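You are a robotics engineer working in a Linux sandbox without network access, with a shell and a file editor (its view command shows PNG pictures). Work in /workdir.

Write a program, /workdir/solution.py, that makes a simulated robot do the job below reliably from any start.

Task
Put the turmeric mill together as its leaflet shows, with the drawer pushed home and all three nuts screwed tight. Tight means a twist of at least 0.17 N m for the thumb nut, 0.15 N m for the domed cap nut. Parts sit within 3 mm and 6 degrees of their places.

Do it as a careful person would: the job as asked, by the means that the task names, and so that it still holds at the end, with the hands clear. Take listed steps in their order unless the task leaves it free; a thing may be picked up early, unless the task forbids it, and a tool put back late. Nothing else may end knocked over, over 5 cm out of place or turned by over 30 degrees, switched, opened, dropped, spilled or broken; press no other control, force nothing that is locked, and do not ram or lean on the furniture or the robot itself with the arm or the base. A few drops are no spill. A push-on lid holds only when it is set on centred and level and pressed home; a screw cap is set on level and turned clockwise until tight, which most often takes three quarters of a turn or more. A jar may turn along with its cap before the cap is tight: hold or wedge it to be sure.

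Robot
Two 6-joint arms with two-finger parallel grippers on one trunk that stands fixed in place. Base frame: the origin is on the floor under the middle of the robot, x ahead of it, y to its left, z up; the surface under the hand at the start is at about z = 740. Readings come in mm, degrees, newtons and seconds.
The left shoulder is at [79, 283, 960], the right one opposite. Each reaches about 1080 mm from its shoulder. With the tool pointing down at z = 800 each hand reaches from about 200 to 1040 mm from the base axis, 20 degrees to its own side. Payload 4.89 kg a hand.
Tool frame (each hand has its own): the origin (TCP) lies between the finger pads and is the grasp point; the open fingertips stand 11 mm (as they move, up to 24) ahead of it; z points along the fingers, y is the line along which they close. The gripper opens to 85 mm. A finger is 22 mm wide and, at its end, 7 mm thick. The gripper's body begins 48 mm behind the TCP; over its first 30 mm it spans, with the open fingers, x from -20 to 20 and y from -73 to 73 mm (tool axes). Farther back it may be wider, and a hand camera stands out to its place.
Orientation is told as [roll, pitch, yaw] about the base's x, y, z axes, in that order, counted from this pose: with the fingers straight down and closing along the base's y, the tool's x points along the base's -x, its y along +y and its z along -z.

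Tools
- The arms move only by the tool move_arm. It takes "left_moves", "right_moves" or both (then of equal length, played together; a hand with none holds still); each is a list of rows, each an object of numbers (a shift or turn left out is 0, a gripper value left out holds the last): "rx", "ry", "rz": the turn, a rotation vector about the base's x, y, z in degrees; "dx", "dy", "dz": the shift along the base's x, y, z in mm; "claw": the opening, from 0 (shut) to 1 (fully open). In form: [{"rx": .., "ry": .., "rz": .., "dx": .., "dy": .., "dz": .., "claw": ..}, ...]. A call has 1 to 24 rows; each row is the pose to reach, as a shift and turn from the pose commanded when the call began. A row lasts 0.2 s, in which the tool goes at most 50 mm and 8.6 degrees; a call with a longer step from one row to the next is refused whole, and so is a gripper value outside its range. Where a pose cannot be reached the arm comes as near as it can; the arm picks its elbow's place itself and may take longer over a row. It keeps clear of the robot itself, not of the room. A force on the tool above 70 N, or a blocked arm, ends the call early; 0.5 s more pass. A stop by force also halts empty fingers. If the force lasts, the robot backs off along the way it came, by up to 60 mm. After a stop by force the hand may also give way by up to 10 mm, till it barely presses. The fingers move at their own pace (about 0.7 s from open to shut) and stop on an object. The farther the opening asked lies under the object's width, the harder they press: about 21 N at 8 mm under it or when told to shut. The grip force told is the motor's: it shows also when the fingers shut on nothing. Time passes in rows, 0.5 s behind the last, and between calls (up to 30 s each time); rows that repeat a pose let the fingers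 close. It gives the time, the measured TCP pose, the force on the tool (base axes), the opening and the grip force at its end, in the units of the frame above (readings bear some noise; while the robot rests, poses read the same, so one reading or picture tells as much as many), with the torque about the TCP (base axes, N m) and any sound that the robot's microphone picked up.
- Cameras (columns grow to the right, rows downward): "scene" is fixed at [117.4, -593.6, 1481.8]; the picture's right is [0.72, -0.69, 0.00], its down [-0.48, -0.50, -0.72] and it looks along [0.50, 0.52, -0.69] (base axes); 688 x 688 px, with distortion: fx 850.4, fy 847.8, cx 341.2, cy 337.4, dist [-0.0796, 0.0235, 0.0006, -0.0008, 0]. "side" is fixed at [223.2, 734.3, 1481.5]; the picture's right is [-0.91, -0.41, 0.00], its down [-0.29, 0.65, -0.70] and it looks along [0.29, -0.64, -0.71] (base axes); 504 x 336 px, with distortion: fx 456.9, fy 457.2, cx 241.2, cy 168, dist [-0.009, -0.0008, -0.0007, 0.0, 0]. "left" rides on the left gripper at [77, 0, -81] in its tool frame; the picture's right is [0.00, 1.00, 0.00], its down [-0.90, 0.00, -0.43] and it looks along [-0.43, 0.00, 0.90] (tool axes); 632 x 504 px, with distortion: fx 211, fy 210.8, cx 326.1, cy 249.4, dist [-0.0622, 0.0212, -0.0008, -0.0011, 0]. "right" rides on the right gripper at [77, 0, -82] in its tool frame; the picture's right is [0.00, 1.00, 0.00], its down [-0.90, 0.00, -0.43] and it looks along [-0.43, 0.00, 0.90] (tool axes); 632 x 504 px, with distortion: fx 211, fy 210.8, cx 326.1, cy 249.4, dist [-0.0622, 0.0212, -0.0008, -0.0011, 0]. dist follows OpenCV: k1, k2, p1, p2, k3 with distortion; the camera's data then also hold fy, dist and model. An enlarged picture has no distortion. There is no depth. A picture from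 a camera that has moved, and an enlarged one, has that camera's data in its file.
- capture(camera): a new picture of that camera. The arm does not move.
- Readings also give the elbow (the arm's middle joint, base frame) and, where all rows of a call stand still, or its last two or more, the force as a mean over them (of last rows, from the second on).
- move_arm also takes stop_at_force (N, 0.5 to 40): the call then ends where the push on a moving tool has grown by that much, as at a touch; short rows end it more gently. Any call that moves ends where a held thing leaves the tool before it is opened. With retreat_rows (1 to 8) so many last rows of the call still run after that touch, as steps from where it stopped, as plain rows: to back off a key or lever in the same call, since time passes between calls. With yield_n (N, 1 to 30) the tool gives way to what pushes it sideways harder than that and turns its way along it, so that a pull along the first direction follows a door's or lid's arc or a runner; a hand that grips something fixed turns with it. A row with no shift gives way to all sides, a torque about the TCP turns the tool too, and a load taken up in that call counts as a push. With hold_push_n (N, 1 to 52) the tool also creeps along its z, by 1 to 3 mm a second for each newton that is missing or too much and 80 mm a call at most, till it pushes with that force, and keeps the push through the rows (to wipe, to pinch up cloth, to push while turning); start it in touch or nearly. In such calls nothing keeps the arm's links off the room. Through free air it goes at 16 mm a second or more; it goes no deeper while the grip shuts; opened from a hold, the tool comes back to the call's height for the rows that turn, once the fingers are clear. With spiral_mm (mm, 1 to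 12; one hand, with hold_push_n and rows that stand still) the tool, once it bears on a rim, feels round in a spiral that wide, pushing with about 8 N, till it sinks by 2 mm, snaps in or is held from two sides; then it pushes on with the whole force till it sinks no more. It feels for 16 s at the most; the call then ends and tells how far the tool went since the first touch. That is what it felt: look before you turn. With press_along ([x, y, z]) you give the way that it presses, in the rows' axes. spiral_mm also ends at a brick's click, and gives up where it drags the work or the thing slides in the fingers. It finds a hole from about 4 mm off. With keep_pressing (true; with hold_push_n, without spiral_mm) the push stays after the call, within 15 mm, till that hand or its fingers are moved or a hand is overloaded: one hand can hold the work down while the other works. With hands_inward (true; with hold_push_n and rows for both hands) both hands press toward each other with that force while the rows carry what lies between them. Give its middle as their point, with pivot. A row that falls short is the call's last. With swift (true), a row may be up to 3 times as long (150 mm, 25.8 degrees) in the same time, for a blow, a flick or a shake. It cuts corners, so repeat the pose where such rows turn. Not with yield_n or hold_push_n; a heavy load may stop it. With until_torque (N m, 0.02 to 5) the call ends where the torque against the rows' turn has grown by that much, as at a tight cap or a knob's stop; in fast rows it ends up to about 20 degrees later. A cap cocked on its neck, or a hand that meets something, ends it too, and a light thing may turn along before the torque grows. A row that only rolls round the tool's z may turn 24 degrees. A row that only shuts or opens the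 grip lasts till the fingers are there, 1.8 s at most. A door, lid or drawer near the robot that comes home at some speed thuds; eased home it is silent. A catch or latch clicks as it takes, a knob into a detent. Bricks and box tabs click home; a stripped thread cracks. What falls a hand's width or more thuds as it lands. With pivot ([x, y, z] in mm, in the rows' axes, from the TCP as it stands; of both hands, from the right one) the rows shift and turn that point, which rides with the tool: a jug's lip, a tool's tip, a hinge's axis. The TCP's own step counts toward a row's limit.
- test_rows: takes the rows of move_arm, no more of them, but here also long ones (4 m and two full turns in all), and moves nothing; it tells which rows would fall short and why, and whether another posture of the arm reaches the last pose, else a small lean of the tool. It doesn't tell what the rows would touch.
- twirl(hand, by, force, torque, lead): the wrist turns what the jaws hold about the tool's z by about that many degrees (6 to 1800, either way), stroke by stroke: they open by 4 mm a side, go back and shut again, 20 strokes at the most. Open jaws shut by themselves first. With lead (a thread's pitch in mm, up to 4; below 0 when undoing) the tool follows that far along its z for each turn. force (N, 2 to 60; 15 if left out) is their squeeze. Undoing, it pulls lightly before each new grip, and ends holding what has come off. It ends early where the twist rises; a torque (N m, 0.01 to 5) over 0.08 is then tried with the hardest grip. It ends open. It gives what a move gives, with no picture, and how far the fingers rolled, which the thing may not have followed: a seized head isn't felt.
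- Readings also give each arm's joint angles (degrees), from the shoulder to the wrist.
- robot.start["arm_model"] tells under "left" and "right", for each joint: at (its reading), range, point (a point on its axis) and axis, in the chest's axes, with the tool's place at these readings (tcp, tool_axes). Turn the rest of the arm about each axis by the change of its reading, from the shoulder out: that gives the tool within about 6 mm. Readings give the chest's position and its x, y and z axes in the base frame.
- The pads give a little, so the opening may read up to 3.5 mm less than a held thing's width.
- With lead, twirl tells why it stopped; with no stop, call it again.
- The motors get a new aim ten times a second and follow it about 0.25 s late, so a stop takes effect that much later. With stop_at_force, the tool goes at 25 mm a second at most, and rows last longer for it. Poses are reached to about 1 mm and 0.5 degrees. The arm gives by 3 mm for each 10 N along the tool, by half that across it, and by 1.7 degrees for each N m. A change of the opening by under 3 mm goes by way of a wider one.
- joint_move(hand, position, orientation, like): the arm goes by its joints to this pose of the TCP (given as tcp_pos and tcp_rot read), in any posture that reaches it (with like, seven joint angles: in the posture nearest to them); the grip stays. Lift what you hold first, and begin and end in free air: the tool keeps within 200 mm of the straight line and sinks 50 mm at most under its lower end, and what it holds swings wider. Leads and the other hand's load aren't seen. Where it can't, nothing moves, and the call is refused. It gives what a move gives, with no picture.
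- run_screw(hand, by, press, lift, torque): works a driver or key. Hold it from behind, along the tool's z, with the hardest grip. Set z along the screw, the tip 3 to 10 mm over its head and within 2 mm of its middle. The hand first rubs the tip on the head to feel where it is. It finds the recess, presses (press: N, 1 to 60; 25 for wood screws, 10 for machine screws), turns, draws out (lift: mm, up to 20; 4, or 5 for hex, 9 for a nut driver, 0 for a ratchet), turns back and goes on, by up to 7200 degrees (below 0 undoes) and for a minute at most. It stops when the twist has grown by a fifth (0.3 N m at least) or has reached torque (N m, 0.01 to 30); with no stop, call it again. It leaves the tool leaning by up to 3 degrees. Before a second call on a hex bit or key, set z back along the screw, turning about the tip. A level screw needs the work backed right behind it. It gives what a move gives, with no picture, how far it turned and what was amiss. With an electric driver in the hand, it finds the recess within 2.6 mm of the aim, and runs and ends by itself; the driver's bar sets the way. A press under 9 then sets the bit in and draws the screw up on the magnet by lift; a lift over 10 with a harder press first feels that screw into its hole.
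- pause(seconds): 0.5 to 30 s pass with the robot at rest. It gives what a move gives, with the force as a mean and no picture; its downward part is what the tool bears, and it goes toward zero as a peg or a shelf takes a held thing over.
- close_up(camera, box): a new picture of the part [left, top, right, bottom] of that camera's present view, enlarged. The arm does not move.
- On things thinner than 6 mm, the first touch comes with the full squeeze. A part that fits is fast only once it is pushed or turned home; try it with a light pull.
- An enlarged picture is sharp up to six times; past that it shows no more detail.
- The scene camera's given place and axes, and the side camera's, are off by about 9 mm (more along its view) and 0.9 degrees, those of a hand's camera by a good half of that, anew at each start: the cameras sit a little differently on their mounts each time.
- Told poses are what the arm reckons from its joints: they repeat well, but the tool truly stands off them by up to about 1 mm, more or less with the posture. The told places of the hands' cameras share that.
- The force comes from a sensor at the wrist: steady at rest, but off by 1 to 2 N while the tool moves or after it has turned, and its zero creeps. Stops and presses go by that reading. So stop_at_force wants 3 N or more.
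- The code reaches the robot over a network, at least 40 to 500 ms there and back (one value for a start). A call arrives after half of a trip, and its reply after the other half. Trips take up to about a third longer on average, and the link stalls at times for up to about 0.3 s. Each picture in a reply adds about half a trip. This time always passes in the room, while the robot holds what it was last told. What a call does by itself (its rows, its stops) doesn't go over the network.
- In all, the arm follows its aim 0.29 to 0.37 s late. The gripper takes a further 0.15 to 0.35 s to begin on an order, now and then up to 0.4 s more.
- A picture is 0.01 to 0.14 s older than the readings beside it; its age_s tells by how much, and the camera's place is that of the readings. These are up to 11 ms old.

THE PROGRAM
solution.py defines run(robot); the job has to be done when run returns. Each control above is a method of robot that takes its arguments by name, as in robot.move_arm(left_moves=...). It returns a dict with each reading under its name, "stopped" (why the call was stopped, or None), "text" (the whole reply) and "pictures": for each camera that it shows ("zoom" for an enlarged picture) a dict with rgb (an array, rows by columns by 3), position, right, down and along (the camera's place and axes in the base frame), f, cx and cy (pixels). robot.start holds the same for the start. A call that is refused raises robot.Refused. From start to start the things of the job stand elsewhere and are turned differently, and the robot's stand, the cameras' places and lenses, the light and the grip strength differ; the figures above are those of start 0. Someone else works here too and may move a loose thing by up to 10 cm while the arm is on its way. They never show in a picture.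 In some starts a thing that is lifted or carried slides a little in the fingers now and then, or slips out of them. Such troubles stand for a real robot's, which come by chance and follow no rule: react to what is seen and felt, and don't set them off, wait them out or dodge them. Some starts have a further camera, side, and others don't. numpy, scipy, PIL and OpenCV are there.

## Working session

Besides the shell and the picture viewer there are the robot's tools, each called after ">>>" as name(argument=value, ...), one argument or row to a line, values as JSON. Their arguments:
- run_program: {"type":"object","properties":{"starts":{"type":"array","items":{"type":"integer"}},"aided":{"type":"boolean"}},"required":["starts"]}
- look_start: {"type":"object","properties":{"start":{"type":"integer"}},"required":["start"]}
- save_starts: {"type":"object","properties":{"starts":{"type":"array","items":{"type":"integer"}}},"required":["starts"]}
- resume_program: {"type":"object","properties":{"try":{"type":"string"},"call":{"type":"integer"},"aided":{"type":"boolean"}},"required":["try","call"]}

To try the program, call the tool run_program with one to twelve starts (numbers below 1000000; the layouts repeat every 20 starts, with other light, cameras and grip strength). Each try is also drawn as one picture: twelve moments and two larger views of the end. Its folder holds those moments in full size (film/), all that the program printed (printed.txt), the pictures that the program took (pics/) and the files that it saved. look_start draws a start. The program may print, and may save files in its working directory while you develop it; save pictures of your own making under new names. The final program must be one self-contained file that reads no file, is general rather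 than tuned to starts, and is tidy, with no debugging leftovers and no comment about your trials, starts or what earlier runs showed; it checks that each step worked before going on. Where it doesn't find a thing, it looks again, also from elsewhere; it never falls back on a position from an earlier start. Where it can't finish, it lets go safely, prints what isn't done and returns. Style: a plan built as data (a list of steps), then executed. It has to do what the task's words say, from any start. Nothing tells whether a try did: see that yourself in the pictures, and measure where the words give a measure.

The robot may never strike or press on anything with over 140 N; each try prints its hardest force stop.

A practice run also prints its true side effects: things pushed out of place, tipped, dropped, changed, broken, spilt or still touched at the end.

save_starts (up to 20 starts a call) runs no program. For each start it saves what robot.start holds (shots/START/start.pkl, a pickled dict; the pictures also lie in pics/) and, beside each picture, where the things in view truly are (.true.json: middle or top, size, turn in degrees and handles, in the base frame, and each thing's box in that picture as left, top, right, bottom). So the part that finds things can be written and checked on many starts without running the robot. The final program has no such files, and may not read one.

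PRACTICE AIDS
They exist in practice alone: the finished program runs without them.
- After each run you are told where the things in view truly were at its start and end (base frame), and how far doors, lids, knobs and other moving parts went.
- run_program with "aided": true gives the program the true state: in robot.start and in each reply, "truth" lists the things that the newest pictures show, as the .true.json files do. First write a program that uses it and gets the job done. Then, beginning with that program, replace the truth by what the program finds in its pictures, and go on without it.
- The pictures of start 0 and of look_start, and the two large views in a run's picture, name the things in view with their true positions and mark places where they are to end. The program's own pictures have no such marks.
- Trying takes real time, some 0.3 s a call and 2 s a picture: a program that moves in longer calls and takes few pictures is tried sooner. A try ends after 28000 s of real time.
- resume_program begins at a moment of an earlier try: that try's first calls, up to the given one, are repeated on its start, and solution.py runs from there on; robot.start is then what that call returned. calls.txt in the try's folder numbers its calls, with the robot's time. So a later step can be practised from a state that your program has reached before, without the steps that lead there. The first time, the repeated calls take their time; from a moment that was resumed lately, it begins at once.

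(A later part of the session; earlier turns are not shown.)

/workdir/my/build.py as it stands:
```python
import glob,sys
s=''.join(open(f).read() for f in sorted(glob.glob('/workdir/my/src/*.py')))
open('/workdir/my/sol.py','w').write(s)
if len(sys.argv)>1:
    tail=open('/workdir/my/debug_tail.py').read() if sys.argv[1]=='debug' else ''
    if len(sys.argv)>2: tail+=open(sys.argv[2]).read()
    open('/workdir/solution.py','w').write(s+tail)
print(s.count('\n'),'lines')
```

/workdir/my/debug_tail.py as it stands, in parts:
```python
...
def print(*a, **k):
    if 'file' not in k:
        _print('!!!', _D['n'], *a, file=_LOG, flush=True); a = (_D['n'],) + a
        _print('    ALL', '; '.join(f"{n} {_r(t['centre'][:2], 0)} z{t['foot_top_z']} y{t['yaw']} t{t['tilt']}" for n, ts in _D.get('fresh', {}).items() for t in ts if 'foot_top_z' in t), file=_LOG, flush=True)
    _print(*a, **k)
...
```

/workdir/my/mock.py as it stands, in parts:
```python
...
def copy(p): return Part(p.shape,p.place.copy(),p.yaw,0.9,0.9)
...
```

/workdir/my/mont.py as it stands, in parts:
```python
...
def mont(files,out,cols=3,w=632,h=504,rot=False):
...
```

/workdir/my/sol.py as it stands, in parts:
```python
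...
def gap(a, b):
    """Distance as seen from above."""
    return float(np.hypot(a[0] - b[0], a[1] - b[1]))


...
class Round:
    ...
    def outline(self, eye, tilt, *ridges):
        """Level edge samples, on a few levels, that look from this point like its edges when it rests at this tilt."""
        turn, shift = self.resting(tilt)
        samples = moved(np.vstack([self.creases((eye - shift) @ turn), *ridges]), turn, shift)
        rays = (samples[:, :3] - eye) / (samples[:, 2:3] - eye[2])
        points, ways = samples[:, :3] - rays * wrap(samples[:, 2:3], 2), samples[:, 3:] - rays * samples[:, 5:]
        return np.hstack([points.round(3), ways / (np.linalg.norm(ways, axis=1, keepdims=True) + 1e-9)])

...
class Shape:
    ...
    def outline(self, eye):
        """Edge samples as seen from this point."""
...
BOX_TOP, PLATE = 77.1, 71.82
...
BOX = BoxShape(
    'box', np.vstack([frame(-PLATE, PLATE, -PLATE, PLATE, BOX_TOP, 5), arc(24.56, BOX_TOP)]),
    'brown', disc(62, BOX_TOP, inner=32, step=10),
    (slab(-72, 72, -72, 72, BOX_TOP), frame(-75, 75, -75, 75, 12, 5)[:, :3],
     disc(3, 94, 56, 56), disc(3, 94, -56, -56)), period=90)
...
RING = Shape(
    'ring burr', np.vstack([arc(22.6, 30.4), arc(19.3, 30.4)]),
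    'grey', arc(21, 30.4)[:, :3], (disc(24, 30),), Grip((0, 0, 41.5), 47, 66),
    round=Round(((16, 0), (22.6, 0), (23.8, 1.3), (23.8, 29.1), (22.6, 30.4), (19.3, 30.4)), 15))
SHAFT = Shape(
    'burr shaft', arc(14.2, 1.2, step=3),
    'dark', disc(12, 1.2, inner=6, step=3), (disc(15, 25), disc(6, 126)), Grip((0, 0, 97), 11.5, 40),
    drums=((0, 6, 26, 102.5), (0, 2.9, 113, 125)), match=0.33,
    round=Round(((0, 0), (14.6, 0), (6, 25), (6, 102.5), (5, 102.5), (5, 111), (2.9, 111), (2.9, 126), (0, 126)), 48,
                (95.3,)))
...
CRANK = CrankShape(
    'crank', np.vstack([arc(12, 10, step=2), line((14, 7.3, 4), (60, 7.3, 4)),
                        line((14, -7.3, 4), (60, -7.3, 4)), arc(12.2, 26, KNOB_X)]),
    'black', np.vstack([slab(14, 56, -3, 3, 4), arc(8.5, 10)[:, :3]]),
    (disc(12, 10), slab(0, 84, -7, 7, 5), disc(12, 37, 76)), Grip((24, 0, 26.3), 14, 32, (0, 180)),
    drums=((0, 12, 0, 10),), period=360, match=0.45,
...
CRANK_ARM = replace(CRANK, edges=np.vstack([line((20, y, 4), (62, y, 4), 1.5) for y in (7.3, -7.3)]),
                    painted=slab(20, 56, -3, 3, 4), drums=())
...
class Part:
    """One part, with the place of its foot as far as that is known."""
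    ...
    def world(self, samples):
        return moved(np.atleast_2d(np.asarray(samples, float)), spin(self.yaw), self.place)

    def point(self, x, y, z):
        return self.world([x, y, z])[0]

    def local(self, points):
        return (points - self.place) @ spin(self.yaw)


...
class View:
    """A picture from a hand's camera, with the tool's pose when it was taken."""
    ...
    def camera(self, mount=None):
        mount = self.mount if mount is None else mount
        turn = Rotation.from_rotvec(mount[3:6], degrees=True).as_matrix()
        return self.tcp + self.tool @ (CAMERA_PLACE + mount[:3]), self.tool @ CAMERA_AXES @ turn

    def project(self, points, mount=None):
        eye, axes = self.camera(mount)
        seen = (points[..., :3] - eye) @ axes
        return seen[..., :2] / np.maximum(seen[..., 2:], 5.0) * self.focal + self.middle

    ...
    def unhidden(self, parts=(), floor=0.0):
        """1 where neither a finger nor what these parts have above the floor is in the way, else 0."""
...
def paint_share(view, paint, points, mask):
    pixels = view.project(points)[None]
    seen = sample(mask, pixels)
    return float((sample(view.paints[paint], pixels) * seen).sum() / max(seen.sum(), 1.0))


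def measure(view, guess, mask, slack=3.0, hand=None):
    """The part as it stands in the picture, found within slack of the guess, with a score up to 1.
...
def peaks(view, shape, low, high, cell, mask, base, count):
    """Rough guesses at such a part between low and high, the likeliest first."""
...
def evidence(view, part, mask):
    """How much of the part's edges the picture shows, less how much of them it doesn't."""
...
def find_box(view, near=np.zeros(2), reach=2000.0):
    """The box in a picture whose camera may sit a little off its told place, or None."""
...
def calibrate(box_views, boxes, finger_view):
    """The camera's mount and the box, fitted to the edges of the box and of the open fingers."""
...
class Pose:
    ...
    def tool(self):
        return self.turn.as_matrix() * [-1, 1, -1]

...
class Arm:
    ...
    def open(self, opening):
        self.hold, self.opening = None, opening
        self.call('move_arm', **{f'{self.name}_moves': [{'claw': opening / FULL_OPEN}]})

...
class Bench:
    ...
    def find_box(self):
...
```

View /workdir/my/a.jpg

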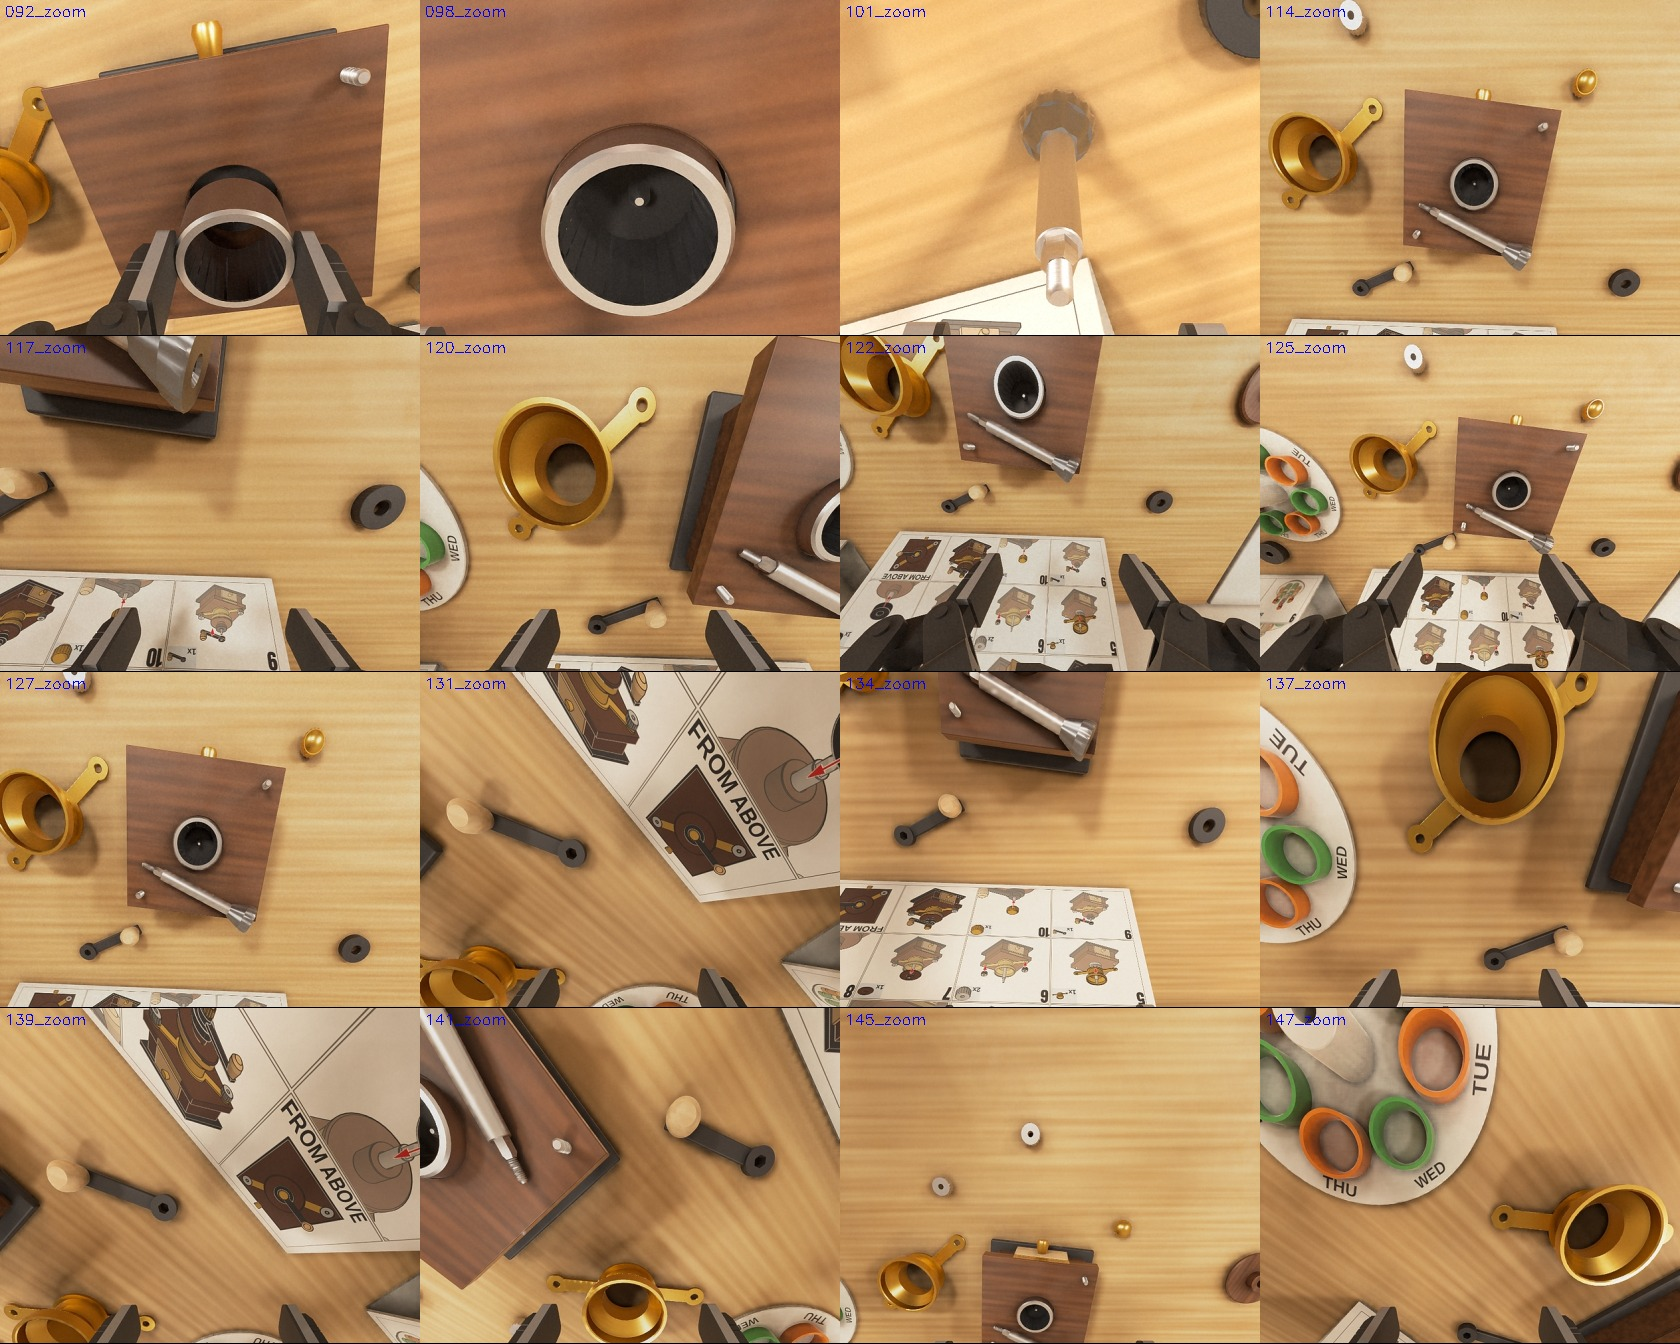

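```bash
cd /workdir/my; cat > pv.py <<'EOF'
"""Views from plain runs: view(run, picture number, hand)"""
import glob,json,functools,cv2,numpy as np, sol
def files(run): return sorted(glob.glob(f'/workdir/runs/{run}/pics/*_zoom.png'),key=lambda f:int(f.split('/')[-1].split('_')[0]))
def load(f,mount,opening=85.0):
    p=json.load(open(f[:-4]+'.json')); p['rgb']=cv2.imread(f)[:,:,::-1].copy()
    v=sol.View(p,np.zeros(3),opening,mount); v.tcp=np.array(p['position'])-v.tool@sol.CAMERA_PLACE
    return v
@functools.cache
def calib(run):
    F=files(run); out={}
    for hand,k in (('left',6),('right',9)):
        m=np.zeros(6); V=[load(f,m) for f in F[k:k+3]]
        B=[sol.find_box(v) for v in V[:2]]
        m[:],box=sol.calibrate(V[:2],B,V[2]); out[hand]=(m,box)
    return out
def view(run,n,hand,opening=85.0): return load(f'/workdir/runs/{run}/pics/{n:03d}_zoom.png',calib(run)[hand][0],opening)
EOF
python3 build.py; cat > t1.py <<'EOF'
import pv,sol,numpy as np
from sol import *
np.set_printoptions(precision=1,suppress=True)
for run,ns,yaws in (('030_start118',(467,474,527),(0,-91,-91)),('030_start121',(437,444,497),(0,-98,-98))):
    C=pv.calib(run); print(C)if 0 else None
    for n in ns:
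        for hand in ('left','right'):
            v=pv.view(run,n,hand); box=C[hand][1]
            crank=Part(CRANK,box.point(0,0,163))
            mask,hub=v.unhidden(),crank.place[:2]
            guess=next(peaks(v,CRANK_ARM,hub-2,hub+2,1.0,mask,crank.place[2],1),crank)
            s=measure(v,Part(CRANK_ARM,crank.place,guess.yaw),mask,1.8)
            print(run,n,hand,'guess %.0f %.2f'%(guess.yaw,guess.score),'yaw %.1f score %.2f clarity %.2f gap %.1f'%(s.yaw,s.score,s.clarity,gap(s.place,crank.place)),{k:round(paint_share(v,k,s.world(CRANK_ARM.painted),mask),2) for k in ('black','grey','dark')})
EOF
python3 t1.py
```

```text
2078 lines
030_start118 467 left guess 99 0.93 yaw 99.4 score 1.00 clarity 1.00 gap 2.6 {'black': 1.0, 'grey': 0.2, 'dark': 1.0}
030_start118 467 right guess 97 0.95 yaw 97.7 score 0.96 clarity 0.96 gap 1.4 {'black': 1.0, 'grey': 0.2, 'dark': 1.0}
030_start118 474 left guess 271 0.51 yaw 270.5 score 0.21 clarity 0.85 gap 2.7 {'black': 0.13, 'grey': 0.89, 'dark': 0.48}
030_start118 474 right guess 269 0.66 yaw 268.8 score 0.20 clarity 1.00 gap 1.8 {'black': 0.1, 'grey': 1.0, 'dark': 0.49}
030_start118 527 left guess 273 0.51 yaw 270.4 score 0.24 clarity 0.83 gap 2.0 {'black': 0.16, 'grey': 0.85, 'dark': 0.49}
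030_start118 527 right guess 269 0.66 yaw 269.0 score 0.23 clarity 1.00 gap 0.6 {'black': 0.12, 'grey': 1.0, 'dark': 0.51}
030_start121 437 left guess 91 0.94 yaw 86.7 score 0.92 clarity 0.92 gap 5.4 {'black': 1.0, 'grey': 0.36, 'dark': 1.0}
030_start121 437 right guess 88 0.97 yaw 86.2 score 0.93 clarity 0.93 gap 1.3 {'black': 1.0, 'grey': 0.34, 'dark': 1.0}
030_start121 444 left guess 268 0.56 yaw 266.2 score 0.17 clarity 0.75 gap 2.8 {'black': 0.12, 'grey': 1.0, 'dark': 0.52}
030_start121 444 right guess 263 0.64 yaw 262.2 score 0.28 clarity 1.00 gap 1.8 {'black': 0.16, 'grey': 1.0, 'dark': 0.56}
030_start121 497 left guess 268 0.56 yaw 266.3 score 0.16 clarity 0.71 gap 2.3 {'black': 0.12, 'grey': 1.0, 'dark': 0.52}
030_start121 497 right guess 263 0.63 yaw 262.2 score 0.26 clarity 1.00 gap 1.9 {'black': 0.14, 'grey': 1.0, 'dark': 0.54}
```

```bash
cd /workdir/my; cat > t2.py <<'EOF'
import pv,sol,numpy as np,json
from sol import *
np.set_printoptions(precision=1,suppress=True)
run='030_start120'
C=pv.calib(run); print(C['left'][0],C['right'][0],C['right'][1].place,C['right'][1].yaw)
for f in pv.files(run)[24:60]:
    p=json.load(open(f[:-4]+'.json')); print(f[-12:-9],p['position'],p['along'],p['f'])
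EOF
python3 t2.py
```

```text
[-4.3 -2.   8.4  0.5 -0.7 -0.2] [  2.8   3.4 -12.8  -0.1  -0.4   0.2] [568.6 -17.1 740.5] 83.36956678398867
114 [547.7, -18.0, 1121.2] [0.4302, 0.0017, -0.9028] 404.3
117 [679.0, 44.9, 942.4] [0.4305, 0.0017, -0.9026] 280.1
120 [542.0, -142.8, 943.5] [0.4306, 0.0013, -0.9026] 281.9
122 [617.7, 22.0, 1018.7] [0.4306, -0.0026, -0.9025] 224.6
125 [517.3, -56.5, 1018.8] [0.4312, -0.0023, -0.9023] 224.6
127 [559.3, -0.6, 1121.7] [0.4304, 0.0012, -0.9026] 404.3
131 [762.0, -212.7, 941.4] [-0.3008, -0.308, -0.9026] 321.3
134 [720.4, 0.3, 1120.6] [0.4313, 0.0016, -0.9023] 404.3
137 [590.8, -211.9, 941.5] [0.4293, 0.0033, -0.9032] 321.4
139 [768.3, -196.1, 941.4] [-0.3039, -0.3059, -0.9022] 321.4
141 [632.4, -113.4, 941.1] [-0.3038, -0.3062, -0.9022] 320.7
145 [400.0, 0.6, 1120.4] [0.4332, -0.0014, -0.9013] 404.3
147 [587.9, -305.9, 941.6] [0.2999, 0.2998, -0.9057] 323.8
149 [557.6, -311.6, 941.0] [0.3034, 0.3013, -0.9039] 321.8
153 [571.6, -138.1, 941.3] [0.2999, 0.3059, -0.9036] 321.4
156 [559.7, -210.1, 1120.3] [0.4351, 0.0006, -0.9003] 404.3
158 [676.3, 91.4, 941.4] [0.4273, -0.0024, -0.9041] 322.2
162 [547.8, -105.5, 942.0] [0.4302, 0.0009, -0.9027] 322.8
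164 [518.3, -100.9, 942.5] [0.4302, 0.0008, -0.9028] 322.8
167 [560.0, 209.9, 1121.6] [0.4289, 0.0005, -0.9034] 404.3
170 [674.3, -28.1, 942.0] [0.4286, 0.0005, -0.9035] 279.5
172 [790.6, 408.3, 942.0] [0.3027, -0.3015, -0.9042] 280.6
174 [450.2, 406.2, 941.8] [0.3042, -0.3052, -0.9025] 278.9
178 [721.0, -209.8, 1120.5] [0.4294, 0.0004, -0.9031] 404.3
180 [911.1, -420.9, 977.8] [-0.3068, 0.3018, -0.9027] 354.7
183 [881.5, -419.3, 962.9] [-0.3067, 0.3019, -0.9027] 346.2
188 [864.9, -365.2, 998.0] [-0.0003, -0.4313, -0.9022] 364.4
191 [400.3, -209.6, 1120.6] [0.4295, -0.0018, -0.903] 404.3
195 [719.6, 210.2, 1121.2] [0.4325, -0.0022, -0.9016] 404.3
197 [955.2, 407.9, 941.8] [-0.3074, -0.306, -0.901] 278.3
199 [636.5, 405.9, 942.3] [-0.3052, -0.3065, -0.9017] 280.1
201 [605.0, 405.6, 941.6] [-0.3054, -0.3064, -0.9016] 278.3
204 [399.7, 209.7, 1121.7] [0.4321, 0.0054, -0.9018] 404.3
206 [309.5, 405.3, 941.5] [0.3034, -0.3043, -0.903] 278.9
208 [341.6, 405.8, 941.4] [0.3033, -0.3037, -0.9032] 278.3
210 [565.6, 405.7, 942.0] [0.3037, -0.3039, -0.903] 279.5
```

```bash
cd /workdir/my; cat > t2.py <<'EOF'
import pv,sol,numpy as np,json,cv2,mont
from sol import *
np.set_printoptions(precision=1,suppress=True)
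run='030_start120'
C=pv.calib(run); L=[]
for n,c in ((122,-45),(125,45),(114,0),(127,0)):
  for hand in ('left','right'):
    v=pv.view(run,n,hand); box=C[hand][1]; box=Part(BOX,box.place,box.yaw-180)
    ring=Part(RING,box.point(0,0,60)); others=[box,ring]
    near=box.point(c,-c,BOX_TOP); slack=65
    mask=v.unhidden(others,near[2]); im=v.rgb[:,:,::-1].copy()
    print(n,hand,'box',round(measure(v,box,v.unhidden([ring]),4).clarity,2),near)
    for rest in SHAFT.rests:
        low,high=near[:2]-rest.radius-slack,near[:2]+rest.radius+slack
        for g in peaks(v,rest,low,high,1.0,mask,near[2],3):
            for t in (0,180) if rest.tilt else (0,):
                s=measure(v,replace(g,yaw=g.yaw+t),mask)
                print('   ',rest.tilt,'%.2f'%g.score,s.place,'%.0f'%s.yaw,'sc %.2f cl %.2f ev %.0f'%(s.score,s.clarity,evidence(v,s,mask)),{k:round(paint_share(v,k,s.world(rest.painted),mask),2) for k in ('glare','grey','dark')})
                if rest.tilt and t==0:
                    for p in v.project(s.world(rest.outline(s.local(v.camera()[0])))): cv2.circle(im,tuple(int(x) for x in p),0,(0,255,0),-1)
    L.append(im)
mont.mont(L,'a.jpg',4,w=480,h=384)
EOF
python3 t2.py
```

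```text
122 left box 0.57 [617.9  22.2 818.2]
    0.0 0.50 [622.3 -59.8 818.2] -0 sc 0.22 cl 0.22 ev -74 {'glare': 0.0, 'grey': 0.01, 'dark': 0.99}
    0.0 0.50 [610.9   4.8 818.2] -0 sc 0.30 cl 0.30 ev -58 {'glare': 0.0, 'grey': 0.2, 'dark': 0.93}
    0.0 0.50 [619.   27.6 818.2] 0 sc 0.31 cl 0.31 ev -72 {'glare': 0.0, 'grey': 0.02, 'dark': 1.0}
    95.3 0.61 [611.8  -1.1 818.2] 251 sc 0.51 cl 0.51 ev -8 {'glare': 0.0, 'grey': 0.17, 'dark': 0.94}
    95.3 0.61 [611.2  -2.5 818.2] 429 sc 0.35 cl 0.35 ev -62 {'glare': 0.01, 'grey': 0.41, 'dark': 0.82}
    95.3 0.60 [614.9 -33.4 818.2] 63 sc 0.53 cl 0.53 ev -24 {'glare': 0.0, 'grey': 0.22, 'dark': 0.89}
    95.3 0.60 [619.3 -34.9 818.2] 241 sc 0.39 cl 0.39 ev -83 {'glare': 0.0, 'grey': 0.08, 'dark': 0.69}
    95.3 0.57 [603.1 -20.2 818.2] 252 sc 0.37 cl 0.37 ev -65 {'glare': 0.0, 'grey': 0.12, 'dark': 0.97}
    95.3 0.57 [603.5 -17.9 818.2] 431 sc 0.32 cl 0.32 ev -71 {'glare': 0.0, 'grey': 0.35, 'dark': 0.9}
122 right box 0.31 [618.5  22.4 817.6]
    0.0 0.51 [614.6  41.9 817.6] 0 sc 0.22 cl 0.22 ev -111 {'glare': 0.0, 'grey': 0.01, 'dark': 1.0}
    0.0 0.50 [617.2 -47.1 817.6] -0 sc 0.26 cl 0.26 ev -59 {'glare': 0.0, 'grey': 0.02, 'dark': 1.0}
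    0.0 0.50 [608.5  12.7 817.6] 0 sc 0.37 cl 0.37 ev -69 {'glare': 0.0, 'grey': 0.23, 'dark': 0.9}
    95.3 0.63 [607.9 -37.4 817.6] 70 sc 0.53 cl 0.53 ev -15 {'glare': 0.0, 'grey': 0.13, 'dark': 0.94}
    95.3 0.63 [610.  -40.2 817.6] 248 sc 0.33 cl 0.33 ev -104 {'glare': 0.02, 'grey': 0.23, 'dark': 0.81}
    95.3 0.56 [605.2  -4.9 817.6] 254 sc 0.55 cl 0.55 ev -44 {'glare': 0.01, 'grey': 0.25, 'dark': 0.88}
    95.3 0.56 [607.6  -5.7 817.6] 439 sc 0.39 cl 0.41 ev -62 {'glare': 0.06, 'grey': 0.51, 'dark': 0.65}
    95.3 0.56 [621.9   2.2 817.6] 242 sc 0.53 cl 0.69 ev 35 {'glare': 0.06, 'grey': 0.84, 'dark': 0.49}
    95.3 0.56 [623.8  -1.  817.6] 424 sc 0.52 cl 0.53 ev -36 {'glare': 0.02, 'grey': 0.46, 'dark': 0.68}
125 left box 0.98 [518.1 -56.8 818.2]
    0.0 0.53 [503.1 -68.6 818.2] 0 sc 0.14 cl 0.14 ev -147 {'glare': 0.0, 'grey': 0.3, 'dark': 1.0}
    0.0 0.51 [567.5 -74.8 818.2] -0 sc 0.43 cl 0.43 ev -108 {'glare': 0.0, 'grey': 0.0, 'dark': 0.96}
    0.0 0.50 [540.9 -73.8 818.2] 0 sc 0.15 cl 0.15 ev -137 {'glare': 0.0, 'grey': 0.01, 'dark': 1.0}
    95.3 0.57 [620.5  -6.3 818.2] 243 sc 0.57 cl 0.91 ev 17 {'glare': 0.01, 'grey': 0.9, 'dark': 0.42}
    95.3 0.57 [624.   -9.1 818.2] 426 sc 0.52 cl 0.54 ev -51 {'glare': 0.0, 'grey': 0.41, 'dark': 0.68}
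    95.3 0.57 [604.5 -14.4 818.2] 253 sc 0.59 cl 0.59 ev -8 {'glare': 0.0, 'grey': 0.1, 'dark': 0.96}
    95.3 0.57 [603.3 -18.6 818.2] 433 sc 0.32 cl 0.32 ev -77 {'glare': 0.0, 'grey': 0.34, 'dark': 0.8}
    95.3 0.54 [506.5 -31.2 818.2] 90 sc 0.27 cl 0.27 ev -45 {'glare': 0.0, 'grey': 0.13, 'dark': 0.99}
    95.3 0.54 [509.1 -26.9 818.2] 271 sc 0.19 cl 0.19 ev -68 {'glare': 0.0, 'grey': 0.08, 'dark': 0.9}
125 right box 0.37 [518.7 -56.7 817.6]
    0.0 0.57 [494.3 -62.7 817.6] 0 sc 0.14 cl 0.14 ev -148 {'glare': 0.0, 'grey': 0.31, 'dark': 1.0}
    0.0 0.52 [573.3 -73.6 817.6] 0 sc 0.39 cl 0.39 ev -105 {'glare': 0.0, 'grey': 0.0, 'dark': 0.94}
    0.0 0.51 [539.  -70.  817.6] -0 sc 0.21 cl 0.21 ev -139 {'glare': 0.0, 'grey': 0.01, 'dark': 1.0}
    95.3 0.57 [611.9   4.7 817.6] 254 sc 0.41 cl 0.41 ev -44 {'glare': 0.0, 'grey': 0.05, 'dark': 0.97}
    95.3 0.57 [617.    1.8 817.6] 439 sc 0.38 cl 0.38 ev -71 {'glare': 0.03, 'grey': 0.44, 'dark': 0.69}
    95.3 0.56 [603.5 -39.9 817.6] 57 sc 0.61 cl 0.62 ev -14 {'glare': 0.0, 'grey': 0.41, 'dark': 0.68}
    95.3 0.56 [603.2 -40.6 817.6] 236 sc 0.40 cl 0.48 ev -48 {'glare': 0.03, 'grey': 0.55, 'dark': 0.56}
    95.3 0.54 [625.6 -17.  817.6] 72 sc 0.52 cl 0.52 ev -15 {'glare': 0.0, 'grey': 0.11, 'dark': 0.84}
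    95.3 0.54 [620.6 -15.  817.6] 254 sc 0.28 cl 0.38 ev -28 {'glare': 0.06, 'grey': 0.66, 'dark': 0.47}
114 left box 0.97 [568.  -17.3 818.2]
    0.0 0.55 [571.5 -76.6 818.2] 0 sc 0.12 cl 0.12 ev -113 {'glare': 0.0, 'grey': 0.0, 'dark': 1.0}
    0.0 0.52 [503.8 -69.3 818.2] -0 sc 0.11 cl 0.11 ev -122 {'glare': 0.0, 'grey': 0.67, 'dark': 1.0}
    0.0 0.51 [597.7 -75.8 818.2] -0 sc 0.17 cl 0.17 ev -113 {'glare': 0.0, 'grey': 0.13, 'dark': 0.92}
    95.3 0.65 [621.1  -5.7 818.2] 243 sc 0.78 cl 0.93 ev 54 {'glare': 0.01, 'grey': 0.85, 'dark': 0.58}
    95.3 0.65 [622.2  -8.2 818.2] 426 sc 0.37 cl 0.47 ev -51 {'glare': 0.02, 'grey': 0.52, 'dark': 0.54}
    95.3 0.58 [610.3 -34.3 818.2] 63 sc 0.57 cl 0.57 ev -13 {'glare': 0.03, 'grey': 0.29, 'dark': 0.74}
    95.3 0.58 [608.5 -29.9 818.2] 244 sc 0.35 cl 0.48 ev -34 {'glare': 0.01, 'grey': 0.63, 'dark': 0.5}
    95.3 0.56 [604.3  -3.8 818.2] 263 sc 0.44 cl 0.44 ev -29 {'glare': 0.0, 'grey': 0.06, 'dark': 0.92}
    95.3 0.56 [602.   -7.1 818.2] 446 sc 0.32 cl 0.32 ev -70 {'glare': 0.01, 'grey': 0.34, 'dark': 0.76}
114 right box 0.51 [568.6 -17.1 817.6]
    0.0 0.56 [567.8 -74.6 817.6] 0 sc 0.12 cl 0.12 ev -110 {'glare': 0.0, 'grey': 0.0, 'dark': 1.0}
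    0.0 0.55 [495.3 -65.  817.6] -0 sc 0.10 cl 0.10 ev -122 {'glare': 0.0, 'grey': 0.7, 'dark': 1.0}
    0.0 0.53 [509.7  60.5 817.6] 0 sc 0.30 cl 0.30 ev -93 {'glare': 0.0, 'grey': 0.1, 'dark': 0.97}
    95.3 0.58 [620.8  -1.5 817.6] 243 sc 0.65 cl 0.86 ev 19 {'glare': 0.01, 'grey': 0.9, 'dark': 0.52}
    95.3 0.58 [622.4  -4.3 817.6] 424 sc 0.32 cl 0.42 ev -62 {'glare': 0.02, 'grey': 0.6, 'dark': 0.51}
    95.3 0.58 [610.5 -32.5 817.6] 65 sc 0.54 cl 0.54 ev -12 {'glare': 0.0, 'grey': 0.25, 'dark': 0.81}
    95.3 0.58 [607.8 -28.6 817.6] 248 sc 0.28 cl 0.43 ev -38 {'glare': 0.01, 'grey': 0.73, 'dark': 0.44}
    95.3 0.55 [619.1 -16.7 817.6] 65 sc 0.59 cl 0.59 ev -35 {'glare': 0.0, 'grey': 0.33, 'dark': 0.76}
    95.3 0.55 [616.2 -16.8 817.6] 242 sc 0.26 cl 0.47 ev -23 {'glare': 0.03, 'grey': 0.69, 'dark': 0.35}
127 left box 0.96 [568.  -17.3 818.2]
    0.0 0.52 [505.3 -68.8 818.2] -0 sc 0.11 cl 0.11 ev -110 {'glare': 0.0, 'grey': 0.84, 'dark': 0.99}
    0.0 0.52 [571.1  39.8 818.2] -0 sc 0.15 cl 0.15 ev -123 {'glare': 0.0, 'grey': 0.0, 'dark': 0.97}
    0.0 0.52 [569.4 -73.1 818.2] 0 sc 0.17 cl 0.17 ev -132 {'glare': 0.0, 'grey': 0.01, 'dark': 1.0}
    95.3 0.66 [621.4  -5.5 818.2] 243 sc 0.82 cl 0.95 ev 62 {'glare': 0.01, 'grey': 0.87, 'dark': 0.6}
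    95.3 0.66 [623.9  -8.2 818.2] 424 sc 0.38 cl 0.41 ev -34 {'glare': 0.02, 'grey': 0.52, 'dark': 0.63}
    95.3 0.58 [602.9 -40.6 818.2] 61 sc 0.61 cl 0.63 ev -6 {'glare': 0.03, 'grey': 0.43, 'dark': 0.66}
    95.3 0.58 [603.7 -39.1 818.2] 243 sc 0.36 cl 0.42 ev -46 {'glare': 0.01, 'grey': 0.58, 'dark': 0.59}
    95.3 0.57 [604.4  -1.7 818.2] 263 sc 0.46 cl 0.46 ev -26 {'glare': 0.0, 'grey': 0.05, 'dark': 0.9}
    95.3 0.57 [602.   -6.4 818.2] 445 sc 0.34 cl 0.34 ev -66 {'glare': 0.02, 'grey': 0.33, 'dark': 0.73}
127 right box 0.5 [568.6 -17.1 817.6]
    0.0 0.54 [496.  -66.3 817.6] -0 sc 0.06 cl 0.06 ev -118 {'glare': 0.0, 'grey': 0.88, 'dark': 0.99}
    0.0 0.54 [564.3 -74.9 817.6] 0 sc 0.20 cl 0.20 ev -126 {'glare': 0.0, 'grey': 0.02, 'dark': 1.0}
    0.0 0.52 [507.3  61.3 817.6] 0 sc 0.38 cl 0.38 ev -93 {'glare': 0.0, 'grey': 0.14, 'dark': 0.87}
    95.3 0.58 [609.5 -29.5 817.6] 63 sc 0.51 cl 0.51 ev -10 {'glare': 0.04, 'grey': 0.39, 'dark': 0.74}
    95.3 0.58 [608.8 -31.1 817.6] 244 sc 0.27 cl 0.41 ev -47 {'glare': 0.04, 'grey': 0.66, 'dark': 0.43}
    95.3 0.57 [619.9  -2.7 817.6] 243 sc 0.63 cl 0.86 ev 21 {'glare': 0.01, 'grey': 0.9, 'dark': 0.49}
    95.3 0.57 [621.7  -6.3 817.6] 425 sc 0.40 cl 0.47 ev -30 {'glare': 0.03, 'grey': 0.52, 'dark': 0.57}
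    95.3 0.55 [599.5 -41.3 817.6] 59 sc 0.55 cl 0.55 ev -17 {'glare': 0.02, 'grey': 0.42, 'dark': 0.71}
    95.3 0.55 [599.5 -42.  817.6] 234 sc 0.39 cl 0.42 ev -53 {'glare': 0.02, 'grey': 0.49, 'dark': 0.63}
```

View /workdir/my/a.jpg

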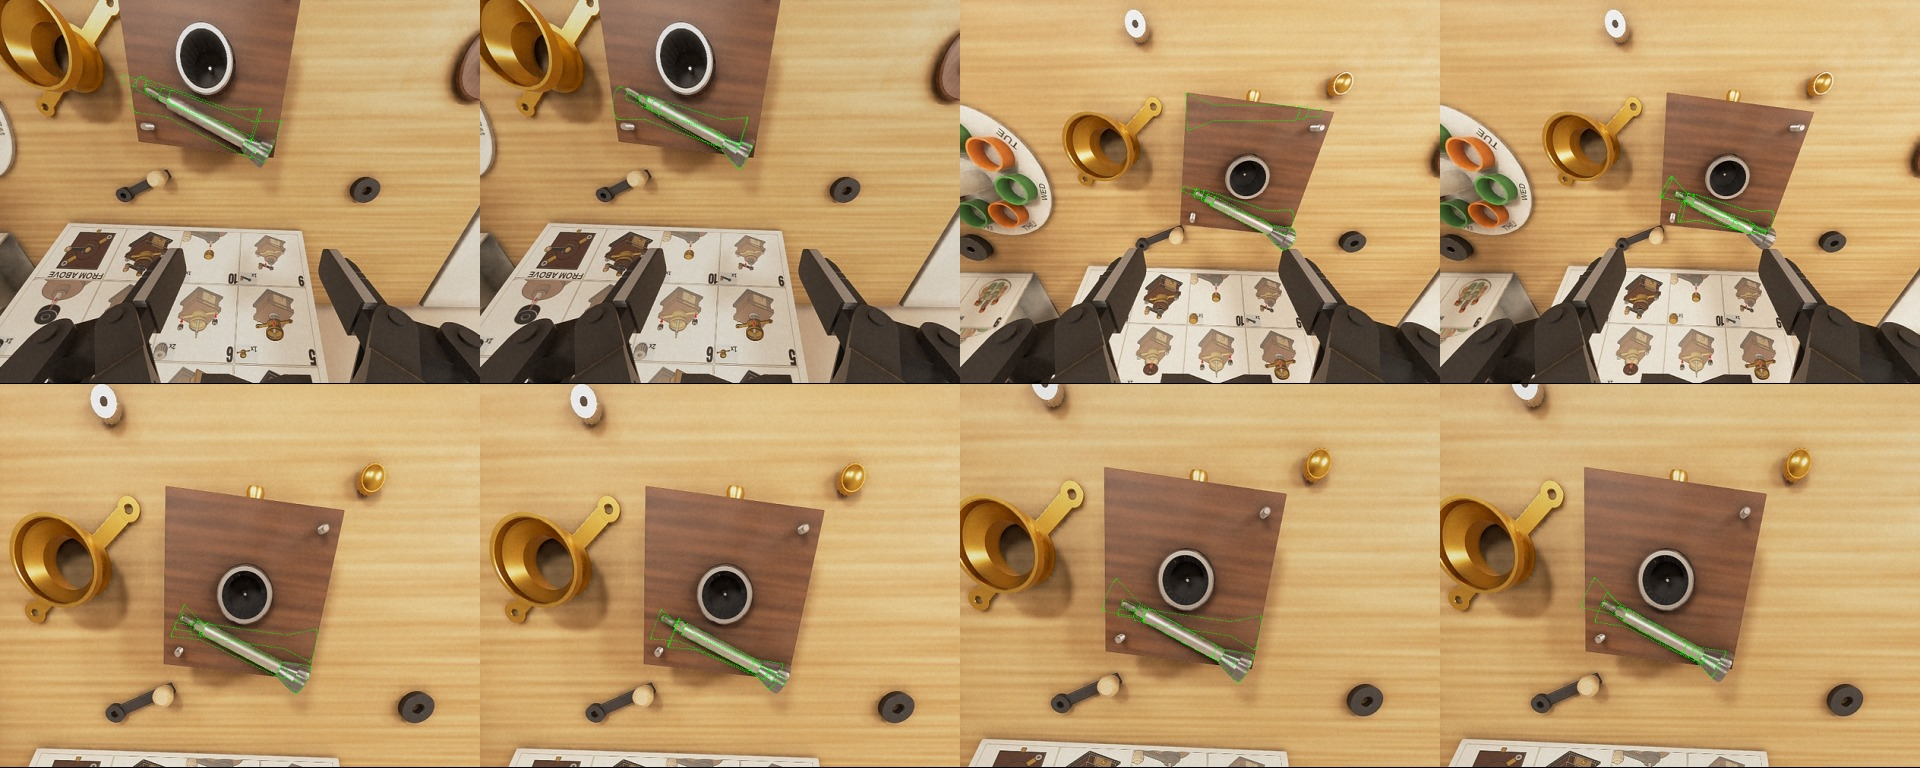

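```bash
cd /workdir/my; cat > t3.py <<'EOF'
import pv,sol,numpy as np,json,cv2,mont
run='030_start120'
L=[]
for f in pv.files(run)[60:]:
    p=json.load(open(f[:-4]+'.json'))
    if not(abs(p['f']-404.3)<.2 or abs(p['f']-224.6)<.2 or 275<p['f']<284 or 318<p['f']<325): L.append(f); print(f[-12:-9],p['position'],p['along'],p['f'])
mont.mont(L[:20],'a.jpg',5,w=360,h=288)
EOF
python3 t3.py | head -50
```

```text
246 [835.6, 411.1, 944.3] [0.3001, -0.3011, -0.9051] 285.0
254 [379.6, 411.4, 944.2] [0.3025, -0.3004, -0.9046] 285.0
287 [573.4, -105.0, 950.1] [0.3721, 0.7532, -0.5425] 420.5
303 [572.2, -104.1, 950.3] [0.3789, 0.7513, -0.5404] 420.4
317 [573.2, -104.2, 950.0] [0.3711, 0.7533, -0.5431] 422.3
332 [572.3, -104.6, 950.1] [0.3789, 0.7518, -0.5395] 420.5
347 [573.1, -104.6, 949.5] [0.3754, 0.7525, -0.5411] 420.5
361 [572.8, -104.1, 950.4] [0.3761, 0.7519, -0.5414] 418.7
376 [574.1, -105.2, 950.1] [0.3666, 0.7582, -0.5391] 418.7
391 [573.3, -104.4, 949.6] [0.3764, 0.7565, -0.5348] 415.3
406 [572.6, -104.4, 949.5] [0.3742, 0.7538, -0.5401] 418.7
420 [572.7, -104.5, 950.7] [0.3759, 0.7511, -0.5427] 422.3
433 [572.7, -104.6, 949.6] [0.3752, 0.7548, -0.5382] 419.9
448 [573.4, -105.0, 950.2] [0.3686, 0.7544, -0.5432] 422.3
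463 [573.0, -104.7, 949.4] [0.3742, 0.7561, -0.537] 418.7
478 [572.8, -104.3, 949.8] [0.3797, 0.7512, -0.54] 420.4
495 [573.0, -104.7, 949.1] [0.3718, 0.7577, -0.5364] 418.7
508 [573.2, -104.4, 950.1] [0.3741, 0.7527, -0.5417] 418.7
522 [573.0, -105.1, 949.5] [0.3723, 0.7557, -0.5387] 420.5
537 [572.5, -103.3, 949.6] [0.3797, 0.7535, -0.5367] 417.0
551 [573.3, -104.2, 950.4] [0.3724, 0.753, -0.5425] 420.4
565 [574.0, -104.4, 950.2] [0.3648, 0.7548, -0.5451] 420.5
579 [573.9, -103.9, 950.6] [0.3733, 0.7525, -0.5426] 417.0
593 [573.1, -104.7, 949.8] [0.372, 0.7545, -0.5407] 420.5
607 [572.8, -104.6, 949.5] [0.3746, 0.7525, -0.5418] 422.3
621 [573.0, -103.8, 950.1] [0.379, 0.7502, -0.5418] 418.7
637 [573.1, -104.3, 950.2] [0.3764, 0.7513, -0.542] 420.5
651 [574.4, -105.2, 950.2] [0.3673, 0.7546, -0.5437] 422.3
665 [573.0, -104.2, 950.1] [0.3761, 0.7523, -0.541] 418.7
678 [572.3, -104.5, 950.5] [0.3795, 0.7508, -0.5407] 422.3
696 [572.9, -104.4, 949.9] [0.3727, 0.7555, -0.5389] 418.7
710 [573.4, -104.5, 949.7] [0.3713, 0.7529, -0.5434] 420.5
725 [572.5, -104.2, 950.4] [0.3789, 0.7495, -0.5429] 420.5
739 [573.2, -104.8, 949.8] [0.3704, 0.7568, -0.5386] 420.5
752 [572.6, -104.4, 949.3] [0.3746, 0.7546, -0.5387] 418.7
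767 [573.3, -104.0, 949.8] [0.3739, 0.7532, -0.5411] 417.0
781 [572.9, -104.5, 949.9] [0.3765, 0.753, -0.5397] 420.5
795 [572.7, -104.1, 949.7] [0.3778, 0.7498, -0.5433] 420.5
810 [572.9, -104.9, 949.5] [0.3774, 0.7534, -0.5385] 420.5
823 [573.1, -104.6, 949.5] [0.3721, 0.7561, -0.5383] 420.5
836 [572.6, -104.2, 950.2] [0.3803, 0.7496, -0.5416] 420.4
850 [572.4, -103.9, 950.1] [0.3808, 0.7498, -0.541] 418.7
865 [572.8, -104.8, 949.8] [0.376, 0.7526, -0.5405] 420.5
878 [572.8, -103.8, 949.9] [0.3752, 0.7531, -0.5405] 418.7
```

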